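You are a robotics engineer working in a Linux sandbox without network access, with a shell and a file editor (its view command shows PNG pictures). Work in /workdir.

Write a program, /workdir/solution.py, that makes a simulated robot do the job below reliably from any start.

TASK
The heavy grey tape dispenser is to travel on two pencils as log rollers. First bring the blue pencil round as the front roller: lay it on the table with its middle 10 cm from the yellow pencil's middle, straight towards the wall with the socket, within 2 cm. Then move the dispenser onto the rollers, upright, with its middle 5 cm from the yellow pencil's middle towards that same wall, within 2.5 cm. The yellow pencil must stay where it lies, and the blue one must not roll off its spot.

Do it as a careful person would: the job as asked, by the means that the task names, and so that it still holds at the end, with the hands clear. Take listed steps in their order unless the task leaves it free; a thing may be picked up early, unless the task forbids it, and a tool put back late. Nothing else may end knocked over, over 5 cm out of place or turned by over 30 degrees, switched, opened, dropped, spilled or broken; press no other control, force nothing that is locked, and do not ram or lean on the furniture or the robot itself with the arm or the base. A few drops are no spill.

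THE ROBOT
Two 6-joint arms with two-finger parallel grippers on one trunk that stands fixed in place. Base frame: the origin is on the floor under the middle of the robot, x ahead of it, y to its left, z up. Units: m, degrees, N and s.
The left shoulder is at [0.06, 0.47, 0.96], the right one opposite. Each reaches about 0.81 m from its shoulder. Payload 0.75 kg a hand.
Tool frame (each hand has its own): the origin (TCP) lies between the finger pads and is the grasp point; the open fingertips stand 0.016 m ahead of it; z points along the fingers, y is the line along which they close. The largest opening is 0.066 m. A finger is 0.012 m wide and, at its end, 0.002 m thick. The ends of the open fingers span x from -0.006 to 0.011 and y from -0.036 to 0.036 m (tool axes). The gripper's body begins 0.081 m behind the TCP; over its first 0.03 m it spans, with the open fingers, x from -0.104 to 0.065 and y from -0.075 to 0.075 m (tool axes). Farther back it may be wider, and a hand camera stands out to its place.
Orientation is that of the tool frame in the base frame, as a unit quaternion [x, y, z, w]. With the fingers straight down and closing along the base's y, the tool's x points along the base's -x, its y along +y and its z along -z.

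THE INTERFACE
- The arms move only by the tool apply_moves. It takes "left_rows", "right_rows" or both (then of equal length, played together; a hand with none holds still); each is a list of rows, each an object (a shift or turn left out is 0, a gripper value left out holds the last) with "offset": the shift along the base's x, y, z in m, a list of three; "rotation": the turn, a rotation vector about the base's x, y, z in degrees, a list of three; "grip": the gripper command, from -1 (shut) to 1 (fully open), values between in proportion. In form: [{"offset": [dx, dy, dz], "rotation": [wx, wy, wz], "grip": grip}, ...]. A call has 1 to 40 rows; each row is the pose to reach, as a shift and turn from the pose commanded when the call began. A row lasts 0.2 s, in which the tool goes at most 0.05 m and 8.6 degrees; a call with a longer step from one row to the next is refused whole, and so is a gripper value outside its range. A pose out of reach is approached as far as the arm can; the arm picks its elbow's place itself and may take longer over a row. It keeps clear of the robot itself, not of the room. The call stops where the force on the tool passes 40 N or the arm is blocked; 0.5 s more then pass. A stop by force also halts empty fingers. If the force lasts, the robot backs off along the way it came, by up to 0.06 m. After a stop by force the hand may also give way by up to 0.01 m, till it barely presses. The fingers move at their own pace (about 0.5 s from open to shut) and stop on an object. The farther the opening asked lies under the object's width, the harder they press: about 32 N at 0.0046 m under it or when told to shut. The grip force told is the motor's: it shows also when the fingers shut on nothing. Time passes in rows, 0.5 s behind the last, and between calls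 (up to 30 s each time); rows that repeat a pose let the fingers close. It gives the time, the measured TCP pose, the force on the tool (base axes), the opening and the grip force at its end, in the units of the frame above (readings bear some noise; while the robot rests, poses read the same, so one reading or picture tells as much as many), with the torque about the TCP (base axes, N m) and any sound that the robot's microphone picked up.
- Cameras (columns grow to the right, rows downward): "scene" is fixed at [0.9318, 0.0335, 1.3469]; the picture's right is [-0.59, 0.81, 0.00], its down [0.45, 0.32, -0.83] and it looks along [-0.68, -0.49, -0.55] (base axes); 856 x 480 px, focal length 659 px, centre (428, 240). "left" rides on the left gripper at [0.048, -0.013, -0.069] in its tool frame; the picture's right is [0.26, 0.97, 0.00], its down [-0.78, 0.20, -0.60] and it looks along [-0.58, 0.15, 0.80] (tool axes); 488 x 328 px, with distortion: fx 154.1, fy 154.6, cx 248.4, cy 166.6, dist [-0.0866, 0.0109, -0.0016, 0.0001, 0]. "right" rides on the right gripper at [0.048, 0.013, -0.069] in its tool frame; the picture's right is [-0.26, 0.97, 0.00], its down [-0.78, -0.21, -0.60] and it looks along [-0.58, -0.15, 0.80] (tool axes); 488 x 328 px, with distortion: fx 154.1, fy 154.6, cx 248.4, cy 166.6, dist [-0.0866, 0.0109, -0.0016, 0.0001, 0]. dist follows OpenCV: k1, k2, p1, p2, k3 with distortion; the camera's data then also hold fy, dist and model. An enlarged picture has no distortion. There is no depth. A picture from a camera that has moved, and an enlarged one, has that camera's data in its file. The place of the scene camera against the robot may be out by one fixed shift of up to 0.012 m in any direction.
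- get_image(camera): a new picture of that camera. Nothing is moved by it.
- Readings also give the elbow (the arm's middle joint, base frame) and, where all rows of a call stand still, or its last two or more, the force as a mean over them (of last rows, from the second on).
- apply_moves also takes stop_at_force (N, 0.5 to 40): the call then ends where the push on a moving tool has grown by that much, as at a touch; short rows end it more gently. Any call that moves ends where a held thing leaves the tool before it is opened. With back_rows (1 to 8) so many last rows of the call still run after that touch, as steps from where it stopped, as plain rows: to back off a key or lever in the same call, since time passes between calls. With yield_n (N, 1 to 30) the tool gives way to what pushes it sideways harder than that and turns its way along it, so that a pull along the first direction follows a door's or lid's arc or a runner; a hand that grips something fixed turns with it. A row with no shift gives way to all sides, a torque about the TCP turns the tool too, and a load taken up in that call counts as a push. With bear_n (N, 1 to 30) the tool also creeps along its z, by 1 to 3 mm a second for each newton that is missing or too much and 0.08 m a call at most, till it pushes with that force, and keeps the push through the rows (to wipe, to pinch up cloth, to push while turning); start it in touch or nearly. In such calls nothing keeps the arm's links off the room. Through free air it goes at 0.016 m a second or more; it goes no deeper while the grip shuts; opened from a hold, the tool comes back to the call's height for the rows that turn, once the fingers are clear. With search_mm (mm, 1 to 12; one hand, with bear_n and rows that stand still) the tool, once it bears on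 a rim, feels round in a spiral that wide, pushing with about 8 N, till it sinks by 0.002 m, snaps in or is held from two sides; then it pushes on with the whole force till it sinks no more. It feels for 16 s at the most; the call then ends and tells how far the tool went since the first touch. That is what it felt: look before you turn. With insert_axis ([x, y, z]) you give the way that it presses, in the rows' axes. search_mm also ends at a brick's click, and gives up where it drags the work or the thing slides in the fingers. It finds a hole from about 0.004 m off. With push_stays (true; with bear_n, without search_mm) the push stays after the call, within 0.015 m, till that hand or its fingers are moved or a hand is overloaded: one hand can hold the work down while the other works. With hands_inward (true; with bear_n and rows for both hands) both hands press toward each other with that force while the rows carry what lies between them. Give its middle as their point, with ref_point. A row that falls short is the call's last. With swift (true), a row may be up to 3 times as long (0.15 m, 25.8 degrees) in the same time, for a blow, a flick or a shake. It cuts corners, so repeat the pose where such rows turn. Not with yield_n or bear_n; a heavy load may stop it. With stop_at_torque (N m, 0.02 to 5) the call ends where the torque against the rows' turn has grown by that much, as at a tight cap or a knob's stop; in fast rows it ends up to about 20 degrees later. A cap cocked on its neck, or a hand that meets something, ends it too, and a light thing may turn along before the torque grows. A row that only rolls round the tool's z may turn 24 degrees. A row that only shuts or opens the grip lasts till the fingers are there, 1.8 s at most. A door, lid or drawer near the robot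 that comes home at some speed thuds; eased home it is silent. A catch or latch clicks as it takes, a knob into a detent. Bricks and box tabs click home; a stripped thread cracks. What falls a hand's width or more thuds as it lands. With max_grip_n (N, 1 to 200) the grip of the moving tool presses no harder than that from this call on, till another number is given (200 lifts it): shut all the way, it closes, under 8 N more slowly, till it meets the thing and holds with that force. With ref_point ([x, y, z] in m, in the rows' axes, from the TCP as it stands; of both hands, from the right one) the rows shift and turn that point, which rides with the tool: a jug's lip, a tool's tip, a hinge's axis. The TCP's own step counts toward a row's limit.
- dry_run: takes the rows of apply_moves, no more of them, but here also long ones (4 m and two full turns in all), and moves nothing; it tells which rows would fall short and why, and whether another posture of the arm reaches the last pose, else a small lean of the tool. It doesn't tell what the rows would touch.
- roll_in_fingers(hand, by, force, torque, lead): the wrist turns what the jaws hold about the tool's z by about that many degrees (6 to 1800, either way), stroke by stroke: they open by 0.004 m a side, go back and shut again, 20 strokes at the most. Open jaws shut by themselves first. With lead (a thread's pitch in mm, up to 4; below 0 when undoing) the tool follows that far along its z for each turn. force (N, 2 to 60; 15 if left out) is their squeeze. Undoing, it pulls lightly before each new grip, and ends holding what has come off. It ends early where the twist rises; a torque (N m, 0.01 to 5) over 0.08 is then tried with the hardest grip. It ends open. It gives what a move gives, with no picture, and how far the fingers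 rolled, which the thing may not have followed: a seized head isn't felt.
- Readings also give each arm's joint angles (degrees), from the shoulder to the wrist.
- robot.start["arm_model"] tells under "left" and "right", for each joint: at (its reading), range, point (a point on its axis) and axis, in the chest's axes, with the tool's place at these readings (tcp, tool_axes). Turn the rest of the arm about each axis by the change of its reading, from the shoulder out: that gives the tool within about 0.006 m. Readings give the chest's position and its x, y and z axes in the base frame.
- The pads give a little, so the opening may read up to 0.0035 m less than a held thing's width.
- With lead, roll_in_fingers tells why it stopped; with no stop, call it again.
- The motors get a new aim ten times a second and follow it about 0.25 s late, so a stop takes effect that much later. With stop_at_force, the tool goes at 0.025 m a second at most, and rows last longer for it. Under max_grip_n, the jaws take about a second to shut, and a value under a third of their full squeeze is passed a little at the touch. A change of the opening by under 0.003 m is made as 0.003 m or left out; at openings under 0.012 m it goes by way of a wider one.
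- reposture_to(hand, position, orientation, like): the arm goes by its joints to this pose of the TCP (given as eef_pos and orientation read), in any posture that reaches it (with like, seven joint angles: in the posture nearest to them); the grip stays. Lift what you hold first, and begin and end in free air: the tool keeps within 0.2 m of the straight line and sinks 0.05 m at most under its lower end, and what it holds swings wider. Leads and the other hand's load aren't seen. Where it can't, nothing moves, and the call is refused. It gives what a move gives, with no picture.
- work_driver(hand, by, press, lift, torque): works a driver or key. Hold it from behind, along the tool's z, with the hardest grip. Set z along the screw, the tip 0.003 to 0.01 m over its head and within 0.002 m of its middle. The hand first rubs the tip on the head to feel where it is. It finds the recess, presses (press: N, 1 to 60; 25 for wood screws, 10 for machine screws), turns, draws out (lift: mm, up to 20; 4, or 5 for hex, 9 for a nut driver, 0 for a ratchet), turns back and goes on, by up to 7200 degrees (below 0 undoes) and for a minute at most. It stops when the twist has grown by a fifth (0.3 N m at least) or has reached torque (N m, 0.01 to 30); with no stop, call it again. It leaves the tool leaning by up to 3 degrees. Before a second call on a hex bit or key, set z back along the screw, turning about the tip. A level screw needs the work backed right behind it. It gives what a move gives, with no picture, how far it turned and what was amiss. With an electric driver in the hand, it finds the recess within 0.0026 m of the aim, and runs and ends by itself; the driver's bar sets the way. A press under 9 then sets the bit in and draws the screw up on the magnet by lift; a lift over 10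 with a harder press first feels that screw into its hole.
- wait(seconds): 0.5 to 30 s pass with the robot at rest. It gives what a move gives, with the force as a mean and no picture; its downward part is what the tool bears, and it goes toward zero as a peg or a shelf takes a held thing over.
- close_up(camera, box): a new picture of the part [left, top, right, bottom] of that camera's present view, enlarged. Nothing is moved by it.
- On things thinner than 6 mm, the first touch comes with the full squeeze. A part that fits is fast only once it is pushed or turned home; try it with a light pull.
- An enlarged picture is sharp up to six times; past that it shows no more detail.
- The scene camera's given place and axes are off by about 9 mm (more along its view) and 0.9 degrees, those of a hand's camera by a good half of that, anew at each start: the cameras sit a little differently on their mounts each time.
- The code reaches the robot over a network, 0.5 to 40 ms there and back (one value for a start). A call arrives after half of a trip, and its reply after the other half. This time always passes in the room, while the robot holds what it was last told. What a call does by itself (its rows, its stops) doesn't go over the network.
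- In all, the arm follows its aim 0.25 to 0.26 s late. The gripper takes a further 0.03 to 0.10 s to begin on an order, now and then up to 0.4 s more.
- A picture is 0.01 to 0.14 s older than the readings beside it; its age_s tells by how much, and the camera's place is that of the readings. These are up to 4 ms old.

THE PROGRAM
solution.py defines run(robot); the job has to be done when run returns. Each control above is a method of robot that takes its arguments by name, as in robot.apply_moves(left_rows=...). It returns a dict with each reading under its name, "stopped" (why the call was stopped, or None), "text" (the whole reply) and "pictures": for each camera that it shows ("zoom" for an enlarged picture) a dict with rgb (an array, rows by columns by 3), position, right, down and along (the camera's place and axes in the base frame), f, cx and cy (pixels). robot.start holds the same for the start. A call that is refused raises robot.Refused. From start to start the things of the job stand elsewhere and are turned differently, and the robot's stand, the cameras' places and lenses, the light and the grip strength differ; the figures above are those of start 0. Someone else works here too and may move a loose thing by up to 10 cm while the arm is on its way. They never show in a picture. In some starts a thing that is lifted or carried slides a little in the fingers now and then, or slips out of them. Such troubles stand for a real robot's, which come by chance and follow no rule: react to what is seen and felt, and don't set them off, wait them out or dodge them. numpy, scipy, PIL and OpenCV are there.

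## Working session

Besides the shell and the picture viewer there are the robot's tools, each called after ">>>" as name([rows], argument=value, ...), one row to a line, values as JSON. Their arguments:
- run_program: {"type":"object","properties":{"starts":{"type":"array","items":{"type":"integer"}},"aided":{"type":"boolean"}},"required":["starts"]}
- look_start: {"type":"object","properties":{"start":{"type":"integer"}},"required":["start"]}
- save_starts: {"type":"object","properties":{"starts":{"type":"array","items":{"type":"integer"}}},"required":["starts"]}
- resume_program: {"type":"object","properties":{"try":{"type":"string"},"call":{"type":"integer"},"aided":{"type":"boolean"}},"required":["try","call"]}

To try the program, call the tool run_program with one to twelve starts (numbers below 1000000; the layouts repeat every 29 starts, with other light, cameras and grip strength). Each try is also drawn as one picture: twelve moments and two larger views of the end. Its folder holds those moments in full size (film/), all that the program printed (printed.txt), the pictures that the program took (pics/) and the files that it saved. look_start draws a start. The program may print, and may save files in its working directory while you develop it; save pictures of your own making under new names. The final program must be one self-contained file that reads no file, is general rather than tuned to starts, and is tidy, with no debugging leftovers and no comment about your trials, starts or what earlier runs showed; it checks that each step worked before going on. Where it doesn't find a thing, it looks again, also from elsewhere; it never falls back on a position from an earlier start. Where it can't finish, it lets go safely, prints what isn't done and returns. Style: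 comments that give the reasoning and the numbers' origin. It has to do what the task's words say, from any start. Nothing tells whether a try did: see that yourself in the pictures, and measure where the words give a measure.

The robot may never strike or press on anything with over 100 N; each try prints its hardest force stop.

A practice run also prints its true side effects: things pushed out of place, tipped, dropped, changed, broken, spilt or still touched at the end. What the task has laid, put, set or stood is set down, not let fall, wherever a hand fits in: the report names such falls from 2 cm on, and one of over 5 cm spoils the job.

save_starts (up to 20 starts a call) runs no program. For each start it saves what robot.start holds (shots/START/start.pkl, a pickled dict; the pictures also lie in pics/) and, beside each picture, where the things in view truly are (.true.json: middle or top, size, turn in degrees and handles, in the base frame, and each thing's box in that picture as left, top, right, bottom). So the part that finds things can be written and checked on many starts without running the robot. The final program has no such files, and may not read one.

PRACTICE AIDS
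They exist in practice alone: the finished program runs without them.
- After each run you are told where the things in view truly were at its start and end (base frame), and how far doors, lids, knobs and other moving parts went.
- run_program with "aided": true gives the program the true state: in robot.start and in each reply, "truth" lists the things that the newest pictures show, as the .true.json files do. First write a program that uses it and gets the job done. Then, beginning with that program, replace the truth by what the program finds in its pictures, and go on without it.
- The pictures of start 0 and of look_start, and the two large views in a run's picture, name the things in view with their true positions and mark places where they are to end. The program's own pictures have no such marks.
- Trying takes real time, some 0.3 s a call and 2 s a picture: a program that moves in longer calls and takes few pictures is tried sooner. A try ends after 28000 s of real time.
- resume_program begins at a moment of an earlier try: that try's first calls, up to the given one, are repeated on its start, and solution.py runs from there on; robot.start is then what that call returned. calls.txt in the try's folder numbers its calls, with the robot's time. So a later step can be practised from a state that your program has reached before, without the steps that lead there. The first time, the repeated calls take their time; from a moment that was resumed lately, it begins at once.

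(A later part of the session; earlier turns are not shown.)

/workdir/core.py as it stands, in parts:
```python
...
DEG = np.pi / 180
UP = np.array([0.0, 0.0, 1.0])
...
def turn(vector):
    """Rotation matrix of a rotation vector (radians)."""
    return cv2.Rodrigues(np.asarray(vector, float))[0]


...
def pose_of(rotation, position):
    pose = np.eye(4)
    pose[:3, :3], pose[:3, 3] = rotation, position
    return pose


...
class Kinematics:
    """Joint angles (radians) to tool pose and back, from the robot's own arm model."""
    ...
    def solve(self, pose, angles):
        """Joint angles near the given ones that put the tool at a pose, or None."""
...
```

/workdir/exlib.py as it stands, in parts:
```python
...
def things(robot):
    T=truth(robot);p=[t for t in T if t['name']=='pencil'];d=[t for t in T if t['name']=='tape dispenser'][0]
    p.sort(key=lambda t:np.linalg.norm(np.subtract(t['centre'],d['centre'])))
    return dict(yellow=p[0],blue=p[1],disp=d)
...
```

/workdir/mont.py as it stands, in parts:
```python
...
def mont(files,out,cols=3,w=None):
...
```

```bash
cd /workdir
cat > t_reach.py <<'E'
from core import *;import pickle,json,exlib
DOWN=np.diag([-1.,1,-1])
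def ok(k,T):
    q=k.solve(T,k.at)
    return q is not None and q[2]>30*DEG and (q>k.limits[:,0]+2.5*DEG).all() and (q<k.limits[:,1]-2.5*DEG).all()
def need(k,pts,yaw,h,hov):
    for l in range(0,50,5):
        for sg in(1,-1):
            R=turn(UP*yaw)@turn([0,-sg*l*DEG,0])@DOWN
            if all(ok(k,pose_of(R,[*p[:2],.76+z])) for p in pts for z in(h,hov)):return sg*l
    return '--'
o=[]
for s in range(29):
    d=pickle.load(open(f'shots/{s}/start.pkl','rb'));K={k:Kinematics(d,k) for k in('left','right')}
    class r: start={'truth':json.load(open(f'shots/{s}/pics/000_scene.true.json'))['things']}
    T=exlib.things(r);yaw=T['disp']['yaw']*DEG;v=turn(UP*yaw)[:,0];u=np.cross(UP,v);c={k:np.array(t['centre']) for k,t in T.items()}
    rel=c['yellow']+.14*u
    o.append(f"{s}: pen {need(K['right'],[c['blue'],c['yellow']+.1*v],yaw+np.pi/2,.016,.05)} dispL {need(K['left'],[c['disp'],c['yellow']+.05*v],yaw,.03,.08)} R {need(K['right'],[c['disp'],c['yellow']+.05*v],yaw,.03,.08)} relay {need(K['right'],[rel,c['yellow']+.05*v],yaw,.03,.08)}")
print(' | '.join(o))
E
python3 t_reach.py; python3 -c "
from PIL import Image;from mont import mont;import numpy as np
a=[np.array(Image.open('shots/3/pics/000_scene.png').crop((100,60,400,320))),np.array(Image.open('shots/14/pics/000_scene.png').crop((300,0,600,260))),np.array(Image.open('shots/26/pics/000_scene.png').crop((300,0,600,260)))]
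mont(a,'pics/a.png',3,500)"
```

```text
0: pen 0 dispL -- R 20 relay 0 | 1: pen 0 dispL 0 R -- relay -- | 2: pen 0 dispL 0 R -- relay -- | 3: pen 15 dispL 0 R -- relay -- | 4: pen 5 dispL 15 R -- relay -- | 5: pen 0 dispL 25 R -- relay -- | 6: pen 0 dispL 0 R -- relay -- | 7: pen 10 dispL 0 R -- relay -- | 8: pen 0 dispL 0 R -- relay -- | 9: pen 0 dispL 10 R 5 relay 20 | 10: pen 0 dispL 25 R -- relay -- | 11: pen 0 dispL 0 R -- relay -- | 12: pen 10 dispL 0 R -- relay -- | 13: pen 10 dispL 0 R -- relay -- | 14: pen 0 dispL 0 R -- relay -- | 15: pen 0 dispL 0 R -- relay -- | 16: pen 0 dispL 0 R -- relay -- | 17: pen 0 dispL 0 R -- relay -- | 18: pen 0 dispL 25 R -- relay 35 | 19: pen 0 dispL 0 R -- relay -- | 20: pen 0 dispL 20 R -- relay 5 | 21: pen 0 dispL 5 R -- relay -- | 22: pen 10 dispL 0 R -- relay -- | 23: pen 0 dispL 45 R -- relay 20 | 24: pen 0 dispL 0 R -- relay -- | 25: pen 0 dispL 25 R -- relay 5 | 26: pen 0 dispL 0 R -- relay -- | 27: pen 0 dispL -- R -- relay 10 | 28: pen 0 dispL 0 R -- relay --
```

View /workdir/pics/a.png

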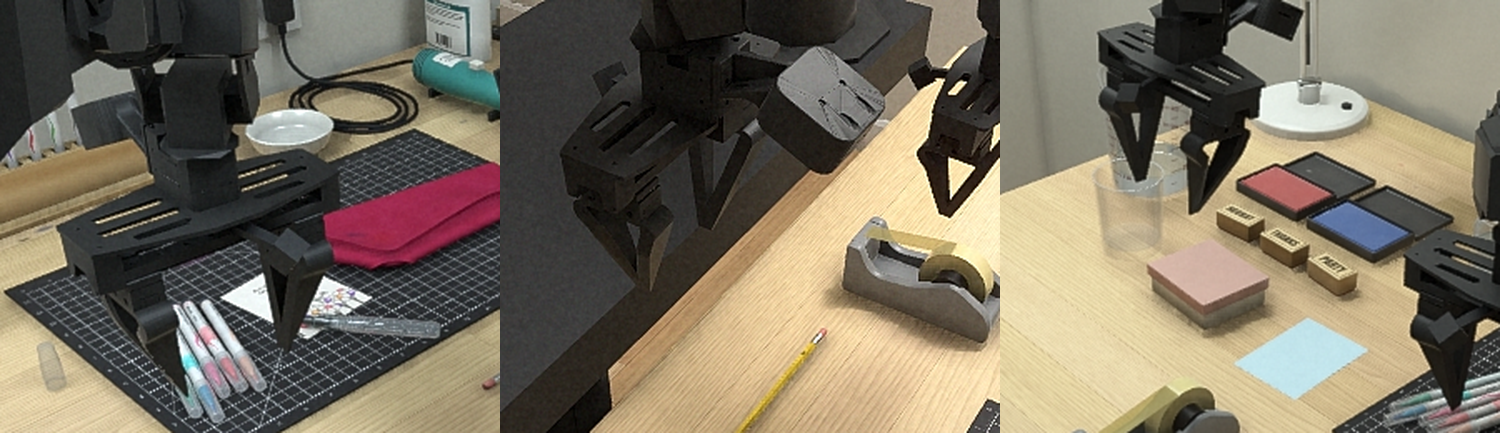

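```bash
cd /workdir && ls && cat build.sh && cat src/a_geom.py src/b_view.py
```

```text
build.sh
core.py
ds.py
exlib.py
mont.py
pics
runs
shots
sight.pkl
solution.py
src
start0
summ.py
t_dbg.py
t_dim.py
t_ds.py
t_fr.py
t_ov.py
t_pnp.py
t_reach.py
t_shots.py
t_tips.py
t_x.py
#!/bin/bash
cd /workdir; cat src/[a-y]_*.py > core.py
import cv2
import numpy as np
from scipy.optimize import least_squares
from scipy.spatial.transform import Rotation

MM = 0.001
DEG = np.pi / 180
UP = np.array([0.0, 0.0, 1.0])
TABLE_Z = 0.76  # height of the table's top; every landing on it is still made by touch


# ---------------------------------------------------------------------------- geometry

def unit(v):
    return v / np.linalg.norm(v, axis=-1, keepdims=True)


def turn(vector):
    """Rotation matrix of a rotation vector (radians)."""
    return cv2.Rodrigues(np.asarray(vector, float))[0]


def turn_of(matrix):
    """Rotation vector (radians) of a rotation matrix."""
    return Rotation.from_matrix(matrix).as_rotvec()


def pose_of(rotation, position):
    pose = np.eye(4)
    pose[:3, :3], pose[:3, 3] = rotation, position
    return pose


def small_pose(six):
    """Pose from a shift and a rotation vector."""
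    return pose_of(turn(six[3:]), six[:3])


def inverse(pose):
    return pose_of(pose[:3, :3].T, -pose[:3, :3].T @ pose[:3, 3])


def carry(pose, points):
    """Points given in the frame of a pose, in the frame that the pose is given in."""
    return np.asarray(points) @ pose[:3, :3].T + pose[:3, 3]


def shifted(pose, shift):
    return pose_of(pose[:3, :3], pose[:3, 3] + shift)


def between(start, end):
    """Shift and rotation vector, in base axes, that lead from one pose to another."""
    return np.r_[end[:3, 3] - start[:3, 3], turn_of(end[:3, :3] @ start[:3, :3].T)]


def on_table(x, y, yaw, height=0.0):
    """Pose of an upright thing; its own origin is under its middle, its x along its length."""
    return pose_of(turn(UP * yaw), [x, y, TABLE_Z + height])


def yaw_of(pose):
    return np.arctan2(pose[1, 0], pose[0, 0])


def wrapped(angle, period=2 * np.pi):
    return (angle + period / 2) % period - period / 2


# ---------------------------------------------------------------------------- pictures

def told_pose(picture):
    axes = np.column_stack([picture[k] for k in ("right", "down", "along")])
    return pose_of(Rotation.from_matrix(axes).as_matrix(), picture["position"])


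class View:
    """A picture together with the best known pose of its camera."""

    def __init__(self, picture, pose):
        self.picture, self.pose = picture, pose
        # Log colours: their differences ignore shade, and the offset tames the grain in the dark.
        logs = np.log(picture["rgb"].astype(np.float32) + 8)
        self.logs = logs - self._wood(logs[::3, ::3].reshape(-1, 3))

    @staticmethod
    def _wood(logs):
        """Colour of the pale table. Taking colours relative to it cancels light and cast."""
        warmth = logs[:, 0] - logs[:, 2]
        warm = logs[(warmth > 0.2) & (warmth < 0.9) & (logs[:, 1] > logs[:, 2] + 0.1)]
        if len(warm) < 50:
            warm = logs
        level = np.percentile(warm[:, 1], 80)
        # Burnt-out pixels have lost their colour, so the hue is taken from those next in line.
        warm = warm[warm[:, 0] <= max(np.log(250 + 8), np.percentile(warm[:, 0], 30))]
        hue = np.median(warm[warm[:, 1] >= np.percentile(warm[:, 1], 65)], axis=0)
        return (hue - hue[1] + level).astype(np.float32)

    def pixels(self, points):
        """Pixel positions of base-frame points; far outside for those behind the camera."""
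        cam = self.picture
        local = carry(inverse(self.pose), points)
        depth = np.maximum(local[..., 2], 1e-4)
        x, y = local[..., 0] / depth, local[..., 1] / depth
        if "dist" in cam:
            k1, k2, p1, p2, k3 = cam["dist"]
            r2 = x * x + y * y
            gain = 1 + r2 * (k1 + r2 * (k2 + r2 * k3))
            x, y = (x * gain + 2 * p1 * x * y + p2 * (r2 + 2 * x * x),
                    y * gain + p1 * (r2 + 2 * y * y) + 2 * p2 * x * y)
        pixels = np.stack([cam["cx"] + cam["f"] * x, cam["cy"] + cam.get("fy", cam["f"]) * y], -1)
        return np.clip(pixels, -2e4, 2e4)

    def colours(self, points):
        """Relative log red, green and blue at a grid of points; NaN outside the picture."""
        at = (self.pixels(points) - 0.5).astype(np.float32)
        found = cv2.remap(self.logs, at.reshape(len(at), -1, 2), None, cv2.INTER_LINEAR,
                          borderMode=cv2.BORDER_CONSTANT, borderValue=(np.nan,) * 3)
        return np.moveaxis(found.reshape(*at.shape[:-1], 3), -1, 0)

    def planes(self, points, directions):
        """Normals (camera axes) of the planes through the lens and lines of the room."""
        return unit(np.cross(points - self.pose[:3, 3], directions)) @ self.pose[:3, :3]

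    def pixel_size(self, points):
        return carry(inverse(self.pose), points)[..., 2] / self.picture["f"]


def table_grid(centre, radius, step, height):
    """A square grid of points at some height over the table."""
    span = np.arange(-radius, radius, step)
    x, y = np.meshgrid(centre[0] + span, centre[1] + span)
    return np.stack([x, y, np.full_like(x, TABLE_Z + height)], -1)


def in_work_space(points):
    """Ahead of the robot's stand and within an arm's length of a shoulder (0.06, +-0.47)."""
    x, y = points[..., 0], points[..., 1]
    return (x > 0.18) & (np.hypot(x - 0.06, np.abs(y) - 0.47) < 0.85)


class Sighting:
    """What one picture tells of one thing: each model point lies in a plane through the lens."""

    def __init__(self, pose, points, normals, sigmas, whole=True):
        self.pose, self.whole = pose, whole
        self.points, self.normals, self.sigmas = map(np.array, (points, normals, sigmas))

    def misfit(self, in_camera):
        """Distances from the planes, in sigmas, with the thing at this pose in camera axes."""
        return np.sum(carry(in_camera, self.points) * self.normals, axis=1) / self.sigmas
```

```bash
cd /workdir && cat src/c_pencil.py src/d_disp.py
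```

```text
# ---------------------------------------------------------------------------- pencils

# A pencil is 172 mm long and 7.5 mm thick. Its own x runs from the middle to the point; the
# paint reaches from the ferrule to the sharpened cone.
PENCIL_HALF = 86 * MM
PENCIL_RADIUS = 3.7 * MM
PAINT_FROM, PAINT_TO = -62.3 * MM, 72.6 * MM


def paint(colours, name):
    """From 0 (wood, grey or black) to 1 (this pencil's paint)."""
    red, green, blue = colours
    if name == "blue":  # grey is 0.5 bluer than the wood, the paint 1.3 and more
        amount = np.minimum((blue - red - 0.7) / 0.4, (blue - green - 0.4) / 0.25)
    else:  # the tape and the cone are up to 0.3 yellower than the wood, the paint 0.7 and more
        amount = np.minimum((green - blue - 0.25) / 0.3, (0.45 - (red - green)) / 0.2)
    return np.nan_to_num(np.clip(amount, 0, 1) * (np.fmax(green, blue) > -1.2))


def find_pencil(view, name, centre, radius):
    """The best sighting of a pencil lying on the table around a point, or None."""
    grid = table_grid(centre, radius, 1.5 * MM, PENCIL_RADIUS)
    mask = cv2.blur(paint(view.colours(grid), name).astype(np.float32), (2, 2)) > 0.4
    count, labels, stats, _ = cv2.connectedComponentsWithStats(np.uint8(mask & in_work_space(grid)))
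    best, best_score = None, 0
    for label in range(1, count):
        if stats[label, cv2.CC_STAT_AREA] < 30:  # less than 2 cm of half the pencil's width
            continue
        points = grid[labels == label]
        spread, axes = np.linalg.eigh(np.cov(points[:, :2].T))
        width, length = np.sqrt(12 * np.abs(spread))
        if width > 18 * MM or not max(2.2 * width, 20 * MM) < length < 190 * MM:
            continue
        score, sighting = trace_pencil(view, name, points.mean(0), np.r_[axes[:, 1], 0])
        if score > best_score:
            best, best_score = sighting, score
    return best


def trace_pencil(view, name, middle, along):
    """Follow a streak of paint both ways, across gaps; gives a score and the sighting."""
    s, t = np.arange(-170, 170.1, 0.5) * MM, np.arange(-11, 11.1, 0.5) * MM
    for _ in range(3):
        across = np.cross(UP, along)
        colours = view.colours(middle + s[:, None, None] * along + t[:, None] * across)
        painted = paint(colours, name)
        on = cv2.morphologyEx((painted.sum(1) > 3).astype(np.uint8), cv2.MORPH_OPEN,
                              np.ones((21, 1))).ravel() > 0
        if on.sum() < 60:
            return 0, None
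        # A facet that mirrors a lamp loses its colour, but outshines the wood on either side.
        beside = np.fmax(colours[2][:, :1], colours[2][:, -1:])
        glint = np.nan_to_num(np.clip((colours[2] - beside - 0.1) / 0.1, 0, 1))
        body = np.maximum(painted, glint)[on]
        slope, offset = np.polyfit(s[on], body @ t / body.sum(1), 1, w=body.sum(1))
        middle, along = middle + offset * across, unit(along + slope * across)

    core = colours[:, :, np.abs(t) <= 1.5 * MM].mean(2)
    widths = painted.sum(1)
    ends, kinds = [], []
    for last, way in ((np.flatnonzero(on)[0], -1), (np.flatnonzero(on)[-1], 1)):
        beyond = way * (s - s[last])
        full = np.median(widths[(beyond > -10 * MM) & (beyond < -4 * MM)])
        near = (beyond > -4.1 * MM) & (beyond < 2.1 * MM)
        end = s[last] + way * (np.minimum(widths[near] / full, 1).sum() * 0.5 - 4.25) * MM
        ends.append(end)
        kinds.append(pencil_end(core, way * (s - end)))

    seen, length = ends[1] - ends[0], PAINT_TO - PAINT_FROM
    whole = set(kinds) == {"eraser", "point"}
    # 20 % is what a hand camera's unknown tilt and height can do to a length.
    if kinds[0] == kinds[1] or seen > 1.2 * length or seen < (0.8 if whole else 0.25) * length:
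        return 0, None
    if kinds[0] == "point" or kinds[1] == "eraser":
        along, ends, kinds = -along, [-ends[1], -ends[0]], kinds[::-1]
    own = (PAINT_FROM, PAINT_TO)
    centre = np.mean([end - x for end, x, kind in zip(ends, own, kinds) if kind])
    pose = on_table(*(middle + centre * along)[:2], np.arctan2(along[1], along[0]))

    points, normals, sigmas = [], [], []
    for end, x, kind in zip(ends, own, kinds):
        spot = middle + end * along
        sigma = np.hypot(0.5 * MM, 0.5 * view.pixel_size(spot))
        on_axis = np.array([x if kind else end - centre, 0, PENCIL_RADIUS])
        points.append(on_axis)
        normals.append(view.planes(spot, along))
        sigmas.append(sigma)
        if kind:  # the paint's end is seen on the side of the pencil that faces the lens
            sideways = unit(np.cross(view.pose[:3, 3] - spot, along))
            points.append(on_axis + 0.8 * PENCIL_RADIUS * np.cross(along, sideways) @ pose[:3, :3])
            normals.append(view.planes(spot, sideways))
            sigmas.append(sigma)
    return on.mean() + whole, Sighting(pose, points, normals, sigmas, whole)


def pencil_end(colours, beyond):
    """What follows the paint: "eraser", "point", or None where something else covers it."""
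    def mean(start, stop):
        part = colours[:, (beyond > start * MM) & (beyond < stop * MM)]
        return part.mean(1) if part.size else np.full(3, np.nan)

    red, green, blue = mean(3, 8)  # 13 mm of steel ferrule or of orange cone
    far_red, far_green, _ = mean(15, 20)  # the pink eraser, or the table
    if far_red - far_green > 0.17 and red - blue < -0.1:
        return "eraser"
    if red - blue > 0.05 and red - green > 0.05 and red > -0.9 and far_red - far_green < 0.15:
        return "point"
    return None


def grain_direction(view, centre):
    """Yaw of the wood's grain around a point of the table, or None if it doesn't show."""
    red, green, blue = view.colours(table_grid(centre, 0.08, 0.5 * MM, 0))
    wood = (np.abs(red - blue) < 0.15) & (np.abs(green) < 0.5)
    wood = cv2.erode(cv2.medianBlur(wood.astype(np.uint8), 5), np.ones((31, 31))) > 0
    if wood.mean() < 0.1:
        return None
    smooth = cv2.GaussianBlur(np.nan_to_num(green), (0, 0), 2)
    slopes = (cv2.Scharr(smooth, -1, 1, 0) + 1j * cv2.Scharr(smooth, -1, 0, 1))[wood]
    doubled = np.sum(slopes ** 2 / (np.abs(slopes) + 1e-6)) / np.sum(np.abs(slopes))
    return np.angle(doubled) / 2 + np.pi / 2 if abs(doubled) > 0.25 else None


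# ---------------------------------------------------------------------------- dispenser

# The dispenser is 150 x 58 x 72 mm; its own x runs from the cutter to the roll. Its edges are
# rounded by BEVEL, and CHEEK is the side outline (x, z) of the roundings' centres.
BEVEL = 4 * MM
DISPENSER_SIZE = np.array([150, 58, 72]) * MM
CHEEK = MM * np.array([(-70, 4), (-70, 53), (-63, 53), (-55, 39), (-48, 31), (-38, 28),
                       (-8, 32), (17, 43), (28, 47), (35, 48), (42, 45), (63, 30), (69, 22),
                       (71, 12), (71, 4)])
CHEEK_Y = 24.2 * MM
GREY, TAPE, HUB = 1, 2, 3


def dispenser_slabs():
    """The shape as outlines (x, z), each drawn out from one y to another, with its material."""
    def disc(radius):
        angles = np.linspace(0, 2 * np.pi, 16, endpoint=False)
        return np.c_[31 + radius * np.cos(angles), 40 + radius * np.sin(angles)] * MM

    sides = unit(np.roll(CHEEK, -1, 0) - CHEEK)
    cheek = CHEEK + BEVEL * unit(sides + np.roll(sides, 1, 0)) @ [[0, 1], [-1, 0]]
    trough = MM * np.array([(-75, 0), (-75, 55), (-61, 55), (-59, 18), (74, 18), (74, 0)])
    strip = MM * np.array([(-67, 56), (26, 72), (26, 71), (-67, 55)])
    slabs = []
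    for side in (-MM, MM):
        slabs += [(cheek, 19 * side, 28 * side, GREY), (trough, 9.5 * side, 19 * side, GREY),
                  (disc(16), 9.5 * side, 19 * side, HUB)]
    return slabs + [(outline, -9.5 * MM, 9.5 * MM, stuff)
                    for outline, stuff in ((trough, GREY), (disc(32), TAPE), (strip, TAPE))]


def dispenser_edges():
    """Points about 4 mm apart inside the rounded edges, and the edges' directions there."""
    lines = [(np.insert(a, 1, y), np.insert(b, 1, y))
             for y in (-CHEEK_Y, CHEEK_Y) for a, b in zip(CHEEK, np.roll(CHEEK, -1, 0))]
    lines += [(np.insert(a, 1, -CHEEK_Y), np.insert(a, 1, CHEEK_Y)) for a in CHEEK[:2]]
    points, directions = [], []
    for a, b in lines:
        count = max(1, round(np.linalg.norm(b - a) / (4 * MM)))
        points += [a + (b - a) * (k + 0.5) / count for k in range(count)]
        directions += [unit(b - a)] * count
    return np.array(points), np.array(directions)


SLABS = dispenser_slabs()
EDGE_POINTS, EDGE_DIRECTIONS = dispenser_edges()


def draw_dispenser(pose, lens, to_pixels, shape):
    """The material seen at each pixel: the slabs painted from the farthest to the nearest."""
    canvas = np.zeros(shape, np.uint8)
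    lens_y = carry(inverse(pose), lens)[1]
    for outline, y0, y1, stuff in sorted(SLABS, key=lambda s: -abs((s[1] + s[2]) / 2 - lens_y)):
        a, b = (np.round(to_pixels(carry(pose, np.insert(outline, 1, y, 1)))).astype(np.int32)
                for y in (y0, y1))
        for face in (a, b, *np.stack([a, b, np.roll(b, 1, 0), np.roll(a, 1, 0)], 1)):
            cv2.fillPoly(canvas, [face], stuff)
    return canvas


def find_dispenser(view, centre, radius, height=0.0):
    """A sighting of the dispenser standing upright around a point, or None."""
    step, level, half = 3 * MM, height + 35 * MM, 50
    grid = table_grid(centre, radius + half * step, step, level)
    red, green, blue = view.colours(grid)
    # The plastic is darker than the wood and 0.3 to 0.6 bluer, less so on its shaded flanks,
    # which the wood lights. What is much darker (the robot, the mat, deep shade) may hide it
    # or lie behind it, and counts neither way.
    bluer, lit = blue - red, green > -1.25
    grey = lit & (green < 0.1) & (bluer > np.minimum(0.24 + 0.2 * green, 0.2)) & (bluer < 0.75)
    other = lit & ~grey & ((green > -0.6) | (bluer < -0.1))
    grey, other = grey.astype(np.float32), other.astype(np.float32)
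    yellowish = other * ((green - red > -0.03) & (green - blue > -0.1))
    evidence = {GREY: grey - other, TAPE: yellowish - grey, 0: other - grey,
                HUB: np.nan_to_num(np.clip(-4 * (green + 0.7), -2, 2))}

    # The likely places are grey patches with bare wood around them.
    lens = view.pose[:3, 3]
    wood = ((np.abs(green) < 0.5) & (np.abs(bluer) < 0.25)).astype(np.float32)
    crowd = cv2.GaussianBlur(grey, (0, 0), 8) * cv2.blur(wood, (81, 81)) ** 2
    crowd *= in_work_space(grid) & (np.linalg.norm(grid[..., :2] - centre[:2], axis=2) < radius)
    guesses = []
    for _ in range(6):
        row, column = np.unravel_index(crowd.argmax(), crowd.shape)
        if crowd[row, column] < 0.02:
            break
        cv2.circle(crowd, (int(column), int(row)), 25, 0, -1)
        spot, slack = grid[row, column], 20
        size = (2 * (half + slack) + 1,) * 2
        cuts = {k: cv2.getRectSubPix(e, size, (float(column), float(row)))
                for k, e in evidence.items()}

        def to_cells(points):
            rays = points - lens
            flat = lens + rays * (spot[2] - lens[2]) / np.minimum(rays[:, 2:], -MM)
            return (flat - spot)[:, :2] / step + half

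        for yaw in np.arange(0, 360, 8) * DEG:
            drawn = draw_dispenser(on_table(*spot[:2], yaw, height), lens, to_cells,
                                   (2 * half + 1,) * 2)
            around = cv2.dilate(drawn, np.ones((7, 7))) > 0
            fit = sum(cv2.matchTemplate(cut, ((drawn == k) & around).astype(np.float32),
                                        cv2.TM_CCORR) for k, cut in cuts.items())
            _, top, _, at = cv2.minMaxLoc(fit)
            guesses.append((top / around.sum(), *(spot[:2] + (np.array(at) - slack) * step), yaw))
    if not guesses or max(guesses)[0] < 0.4:
        return None
    sighting = trace_dispenser(view, on_table(*max(guesses)[1:], height))
    if sighting: sighting.score = max(guesses)[0]  #DEV
    return sighting


def trace_dispenser(view, pose):
    """Snap the model's outline to where grey meets wood, searching ever more narrowly."""
    guess, sighting = pose, None
    slack = np.array([20 * MM, 20 * MM, 15 * MM, 4 * DEG, 4 * DEG, 10 * DEG])
    for reach in (12 * MM, 6 * MM, 3 * MM, 3 * MM):
        sighting = dispenser_outline(view, pose, reach)
        if sighting is None:
            return None
        in_camera = inverse(view.pose) @ guess
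        fit = least_squares(
            lambda x: np.r_[softened(sighting.misfit(in_camera @ small_pose(x * slack))), x],
            np.zeros(6))
        pose = guess @ small_pose(fit.x * slack)
    good = np.abs(sighting.misfit(inverse(view.pose) @ pose)) < 1
    if good.sum() < 20 or good.mean() < 0.7:
        return None
    points = sighting.points[good]
    whole = np.ptp(points[:, 0]) > 0.12 and np.ptp(points[:, 1]) > 0.04 and good.sum() > 35
    return Sighting(pose, points, sighting.normals[good], sighting.sigmas[good], whole)


def softened(misfit, knee=1.5):
    """Misfits whose squares grow only slowly past the knee, so that stray edges pull little."""
    return np.sign(misfit) * knee * np.sqrt(2 * (np.hypot(1, misfit / knee) - 1))


def dispenser_outline(view, pose, reach):
    lens = view.pose[:3, 3]
    outward = unit(np.cross(EDGE_POINTS - carry(inverse(pose), lens), EDGE_DIRECTIONS))
    outward = np.r_[outward, -outward]
    directions = np.tile(EDGE_DIRECTIONS, (2, 1))
    points = np.tile(EDGE_POINTS, (2, 1)) + BEVEL * outward

    drawn = draw_dispenser(pose, lens, view.pixels, view.logs.shape[:2])

    def stuff_at(offset):
        at = view.pixels(carry(pose, points + offset * outward)).astype(np.float32)
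        return cv2.remap(drawn, at[None], None, cv2.INTER_NEAREST)[0]

    # A flank seen from within 20 degrees of straight above mirrors the wood. There the grey
    # ends at the flank's upper edge, not at its foot.
    steep = np.abs(outward[:, 2]) < np.sin(20 * DEG)
    on_flank = (np.abs(points[:, :2]) > DISPENSER_SIZE[:2] / 2 - 1.5 * MM).any(1)
    foot = points[:, 2] < 2 * BEVEL
    keep = np.where(steep & on_flank, ~foot, stuff_at(3 * MM) == 0) & (stuff_at(-3 * MM) == GREY)
    keep &= (stuff_at(3 * MM) == 0) | (np.abs(directions[:, 2]) < 0.6)
    if keep.sum() < 20:
        return None
    points, directions, outward = points[keep], directions[keep], outward[keep]

    step, band = 0.25 * MM, 8  # the colours are compared over 2 mm on either side of an edge
    offsets = np.arange(-reach - band * step, reach + band * step, step)
    lanes = np.array([-1.5, -0.5, 0.5, 1.5])[:, None] * MM
    probes = (points[:, None, None] + offsets[:, None, None] * outward[:, None, None]
              + lanes * directions[:, None, None])
    red, green, blue = view.colours(carry(pose, probes)).mean(3)

    def bands(values):
        means = np.lib.stride_tricks.sliding_window_view(values, band, axis=1).mean(2)
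        return means[:, :-band], means[:, band:]

    (inner, outer), (inner_light, outer_light) = bands(red - blue), bands(green)
    plausible = (inner < -0.12) & (outer > -0.25) & (inner_light > -1.3) & (outer_light > -1.1)
    contrast = np.where(plausible, outer - inner, 0)
    best = contrast.argmax(1)
    found = (contrast.max(1) > 0.12) & (best > 0) & (best < contrast.shape[1] - 1)
    if found.sum() < 20:
        return None
    edges = carry(pose, points + (offsets[best + band] - step / 2)[:, None] * outward)
    # Neighbouring points share the model's errors, so each counts for little, and less still
    # in the shadow at the foot.
    sigmas = np.hypot(np.where(foot[keep], 3 * MM, 1.5 * MM), view.pixel_size(edges))
    normals = view.planes(edges, directions @ pose[:3, :3].T)
    return Sighting(pose, points[found], normals[found], sigmas[found])
```

```bash
cd /workdir && cat src/e_tips.py src/f_kin.py && cat exlib.py && cat solution.py | tail -80
```

```text
# ---------------------------------------------------------------------------- fingertips

TIP_AHEAD = 16 * MM  # of the TCP
TIP_CORNER_X = 8 * MM  # the fingertip's corner on the camera's side, in the tool frame


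def find_fingertips(view, tool, opening):
    """A sighting of the fingertips' inner corners, where they stand out against the table."""
    x, y = np.meshgrid(np.arange(-10, 26, 0.2) * MM, np.arange(-18, 20, 0.2) * MM, indexing="ij")
    points, normals = [], []
    for side in (-1, 1):
        grid = carry(tool, np.stack([x, side * (opening / 2 + y), np.full_like(x, TIP_AHEAD)], -1))
        light = view.colours(grid)[1]
        labels = cv2.connectedComponents(np.uint8(light < -0.75))[1]
        roots = labels[(labels > 0) & (x < 0) & (y > 10 * MM)]
        if not roots.size:
            continue
        finger = labels == np.bincount(roots).argmax()
        corner = np.unravel_index(np.where(finger, x - y, -1).argmax(), x.shape)
        dx, dy = x - x[corner], y - y[corner]
        # A true corner fills up to a quarter of a small circle about it, on the finger's side.
        near = np.hypot(dx, dy) < 5 * MM
        inside = near & (dx < MM) & (dy > -MM)
        if (near.sum() < 1500 or (light[near & ~inside] > -0.75).mean() < 0.97
                or not 0.12 < finger[near].mean() < 0.35):
            continue
        for axis in tool[:3, :2].T:
            points.append([TIP_CORNER_X, side * opening / 2, TIP_AHEAD])
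            normals.append(view.planes(grid[corner], axis))
        TIPLOG.append((side, x[corner] / MM, side * (opening / 2 + y[corner]) / MM))  #DEV
    if len(points) < 4:
        return None
    return Sighting(tool, points, normals, [0.25 * MM] * 4)


TIPLOG = []  #DEV
# ---------------------------------------------------------------------------- kinematics

JOINTS = [0, 1, 3, 4, 5, 6]  # the readings list seven joints, of which the third is fixed


class Kinematics:
    """Joint angles (radians) to tool pose and back, from the robot's own arm model."""

    def __init__(self, start, side):
        model = start["arm_model"][side]
        chest = pose_of(np.transpose(start["chest axes"]), start["chest position"])
        self.at = np.array(model["at"])[JOINTS] * DEG
        self.limits = np.array(model["range"])[JOINTS] * DEG
        self.points = carry(chest, model["point"])[JOINTS]
        self.axes = unit(np.array(model["axis"])[JOINTS]) @ chest[:3, :3].T
        axes = Rotation.from_matrix(np.transpose(model["tool_axes"])).as_matrix()
        self.tool = chest @ pose_of(axes, model["tcp"])

    def chain(self, angles):
        """The tool's pose, and a point and the axis of each joint."""
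        moved, points, axes = np.eye(4), [], []
        for point, axis, angle in zip(self.points, self.axes, angles - self.at):
            points.append(carry(moved, point))
            axes.append(moved[:3, :3] @ axis)
            rotation = turn(axis * angle)
            moved = moved @ pose_of(rotation, point - rotation @ point)
        return moved @ self.tool, np.array(points), np.array(axes)

    def forward(self, angles):
        return self.chain(angles)[0]

    def jacobian(self, angles):
        tool, points, axes = self.chain(angles)
        return np.c_[np.cross(axes, tool[:3, 3] - points), axes].T

    def solve(self, pose, angles):
        """Joint angles near the given ones that put the tool at a pose, or None."""
        for _ in range(60):
            gap = between(self.forward(angles), pose)
            if np.abs(gap).max() < 1e-5:
                return angles
            jacobian = self.jacobian(angles)
            step = np.linalg.solve(jacobian.T @ jacobian + 1e-5 * np.eye(6), jacobian.T @ gap)
            angles = angles + step / max(1, np.abs(step).max() / 0.3)
        return None


import numpy as np, pickle, json
from scipy.spatial.transform import Rotation as Rot
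np.set_printoptions(precision=4,suppress=True,linewidth=200)
DOWN=np.array([[-1,0,0],[0,1,0],[0,0,-1.]])
def Rz(a): return Rot.from_euler('z',a,degrees=True).as_matrix()
def Ry(a): return Rot.from_euler('y',a,degrees=True).as_matrix()
LOG=[]
class Arm:
    def __init__(s,robot,side):
        s.r=robot;s.side=side;s.last=robot.start
        s.p=np.array(s.last[side+'_eef_pos']);s.R=Rot.from_quat(s.last[side+'_orientation']).as_matrix()
    def pos(s): return np.array(s.last[s.side+'_eef_pos'])
    def rot(s): return Rot.from_quat(s.last[s.side+'_orientation']).as_matrix()
    def go(s,p=None,R=None,grip=None,step=0.03,hold=0,tag='',**kw):
        p=s.p if p is None else np.array(p,float);R=s.R if R is None else R
        d=p-s.p;w=Rot.from_matrix(R@s.R.T).as_rotvec(degrees=True)
        n=int(max(1,np.ceil(np.linalg.norm(d)/step),np.ceil(np.linalg.norm(w)/7)))
        rows=[dict(offset=(d*k/n).tolist(),rotation=(w*k/n).tolist()) for k in range(1,n+1)]
        rows+=[dict(rows[-1]) for _ in range(hold)]
        if grip is not None:
            for r in rows:r['grip']=grip
        s.last=s.r.apply_moves(**{s.side+'_rows':rows},**kw)
        s.p=p;s.R=R
        L=s.last;k=s.side
        say(tag,k,'t',L['time_s'],'cmd',p,'err mm',np.round((s.pos()-p)*1e3,1),'rot',np.round(Rot.from_matrix(s.rot()@R.T).as_rotvec(degrees=True),1),'F',L[k+'_ft_force'],'T',L[k+'_torque'],'w',L[k+'_gripper_width'],L[k+'_finger_force'],'q',L[k+'_joint angles'],L['stopped'],list(L.get('pictures',{})))
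        LOG.append((tag,p,R,L))
        return L
    def pic(s,tag,box=None,cam=None):
        cam=cam or s.side
        L=s.r.get_image(camera=cam) if box is None else s.r.close_up(camera=cam,box=box)
        LOG.append((tag,s.p,s.R,L))
        say(tag,L.get('time_s'),{c:(p['rgb'].shape,p['f']) for c,p in L['pictures'].items()})
        return L
def dump(): pickle.dump(LOG,open('log.pkl','wb'))
def truth(robot):
    T=robot.start['truth']
    T=T['things'] if isinstance(T,dict) and 'things' in T else T
    return T
def proj(c,P):
    P=np.atleast_2d(P)-c['position'];x=P@c['right']/(P@c['along']);y=P@c['down']/(P@c['along'])
    if 'dist' in c:
        k1,k2,p1,p2,k3=c['dist'];r=x*x+y*y;g=1+k1*r+k2*r*r+k3*r**3
        x,y=x*g+2*p1*x*y+p2*(r+2*x*x),y*g+p1*(r+2*y*y)+2*p2*x*y
    return np.c_[c['cx']+c['f']*x,c['cy']+c.get('fy',c['f'])*y]
def corners(t):
    s=np.array([[a,b,c] for a in(-.5,.5) for b in(-.5,.5) for c in(-.5,.5)])*t['size']
    return s@Rz(t['yaw']).T+t['centre']
def boxof(c,P,pad):
    u=proj(c,P);h,w=c['rgb'].shape[:2]
    b=[max(0,u[:,0].min()-pad),max(0,u[:,1].min()-pad),min(w,u[:,0].max()+pad),min(h,u[:,1].max()+pad)]
    return [int(v) for v in b] if b[2]-b[0]>12 and b[3]-b[1]>12 else None
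def things(robot):
    T=truth(robot);p=[t for t in T if t['name']=='pencil'];d=[t for t in T if t['name']=='tape dispenser'][0]
    p.sort(key=lambda t:np.linalg.norm(np.subtract(t['centre'],d['centre'])))
    return dict(yellow=p[0],blue=p[1],disp=d)
def handcam(A):
    s=A.r.start;c=dict(s['pictures'][A.side]);R0=Rot.from_quat(s[A.side+'_orientation']).as_matrix();D=A.rot()@R0.T
    c['position']=A.pos()+D@(c['position']-s[A.side+'_eef_pos'])
    for k in('right','down','along'):c[k]=D@c[k]
    return c
def say(*a): print(*a,file=open('dev.txt','a'))
import numpy as np, pickle, json
from scipy.spatial.transform import Rotation as Rot
np.set_printoptions(precision=4,suppress=True,linewidth=200)
DOWN=np.array([[-1,0,0],[0,1,0],[0,0,-1.]])
def Rz(a): return Rot.from_euler('z',a,degrees=True).as_matrix()
def Ry(a): return Rot.from_euler('y',a,degrees=True).as_matrix()
LOG=[]
class Arm:
    def __init__(s,robot,side):
        s.r=robot;s.side=side;s.last=robot.start
        s.p=np.array(s.last[side+'_eef_pos']);s.R=Rot.from_quat(s.last[side+'_orientation']).as_matrix()
    def pos(s): return np.array(s.last[s.side+'_eef_pos'])
    def rot(s): return Rot.from_quat(s.last[s.side+'_orientation']).as_matrix()
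    def go(s,p=None,R=None,grip=None,step=0.03,hold=0,tag='',**kw):
        p=s.p if p is None else np.array(p,float);R=s.R if R is None else R
        d=p-s.p;w=Rot.from_matrix(R@s.R.T).as_rotvec(degrees=True)
        n=int(max(1,np.ceil(np.linalg.norm(d)/step),np.ceil(np.linalg.norm(w)/7)))
        rows=[dict(offset=(d*k/n).tolist(),rotation=(w*k/n).tolist()) for k in range(1,n+1)]
        rows+=[dict(rows[-1]) for _ in range(hold)]
        if grip is not None:
            for r in rows:r['grip']=grip
        s.last=s.r.apply_moves(**{s.side+'_rows':rows},**kw)
        s.p=p;s.R=R
        L=s.last;k=s.side
        say(tag,k,'t',L['time_s'],'cmd',p,'err mm',np.round((s.pos()-p)*1e3,1),'rot',np.round(Rot.from_matrix(s.rot()@R.T).as_rotvec(degrees=True),1),'F',L[k+'_ft_force'],'T',L[k+'_torque'],'w',L[k+'_gripper_width'],L[k+'_finger_force'],'q',L[k+'_joint angles'],L['stopped'],list(L.get('pictures',{})))
        LOG.append((tag,p,R,L))
        return L
    def pic(s,tag,box=None,cam=None):
        cam=cam or s.side
        L=s.r.get_image(camera=cam) if box is None else s.r.close_up(camera=cam,box=box)
        LOG.append((tag,s.p,s.R,L))
        say(tag,L.get('time_s'),{c:(p['rgb'].shape,p['f']) for c,p in L['pictures'].items()})
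        return L
def dump(): pickle.dump(LOG,open('log.pkl','wb'))
def truth(robot):
    T=robot.start['truth']
    T=T['things'] if isinstance(T,dict) and 'things' in T else T
    return T
def proj(c,P):
    P=np.atleast_2d(P)-c['position'];x=P@c['right']/(P@c['along']);y=P@c['down']/(P@c['along'])
    if 'dist' in c:
        k1,k2,p1,p2,k3=c['dist'];r=x*x+y*y;g=1+k1*r+k2*r*r+k3*r**3
        x,y=x*g+2*p1*x*y+p2*(r+2*x*x),y*g+p1*(r+2*y*y)+2*p2*x*y
    return np.c_[c['cx']+c['f']*x,c['cy']+c.get('fy',c['f'])*y]
def corners(t):
    s=np.array([[a,b,c] for a in(-.5,.5) for b in(-.5,.5) for c in(-.5,.5)])*t['size']
    return s@Rz(t['yaw']).T+t['centre']
def boxof(c,P,pad):
    u=proj(c,P);h,w=c['rgb'].shape[:2]
    b=[max(0,u[:,0].min()-pad),max(0,u[:,1].min()-pad),min(w,u[:,0].max()+pad),min(h,u[:,1].max()+pad)]
    return [int(v) for v in b] if b[2]-b[0]>12 and b[3]-b[1]>12 else None
def things(robot):
    T=truth(robot);p=[t for t in T if t['name']=='pencil'];d=[t for t in T if t['name']=='tape dispenser'][0]
    p.sort(key=lambda t:np.linalg.norm(np.subtract(t['centre'],d['centre'])))
    return dict(yellow=p[0],blue=p[1],disp=d)
def handcam(A):
    s=A.r.start;c=dict(s['pictures'][A.side]);R0=Rot.from_quat(s[A.side+'_orientation']).as_matrix();D=A.rot()@R0.T
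    c['position']=A.pos()+D@(c['position']-s[A.side+'_eef_pos'])
    for k in('right','down','along'):c[k]=D@c[k]
    return c
def say(*a): print(*a,file=open('dev.txt','a'))
def run(robot):
    L=Arm(robot,'left');R=Arm(robot,'right')
    R.go([.33,-.35,1.0],tag='r')
    L.go([.36,.15,.95],DOWN,tag='go')
    L.go([.36,.15,.88],DOWN,tag='go')
    for i in range(2):L.go(tag='hold',hold=4)
    for ax in (1,0,2):
        for sg in (1,-1):
            for i in range(6): L.go(L.p+np.eye(3)[ax]*sg*(.002 if ax<2 else .005),tag='xyz'[ax]+'+-'[sg<0],hold=1)
    for i in range(3):
        L.go([.36,.0,.95],Rz(60)@DOWN,tag='far',hold=2);L.go([.36,.15,.95],DOWN,tag='back',hold=2);L.go([.36,.15,.88],DOWN,tag='low',hold=2)
    L.last=robot.wait(seconds=3);L.go(tag='waited')
    L.go(L.p+[0,0,-.02],tag='stopf',stop_at_force=15)
    L.go(L.p+[0,0,.08],tag='up');L.go(tag='hold',hold=4);L.go(tag='hold',hold=4)
    dump()
```

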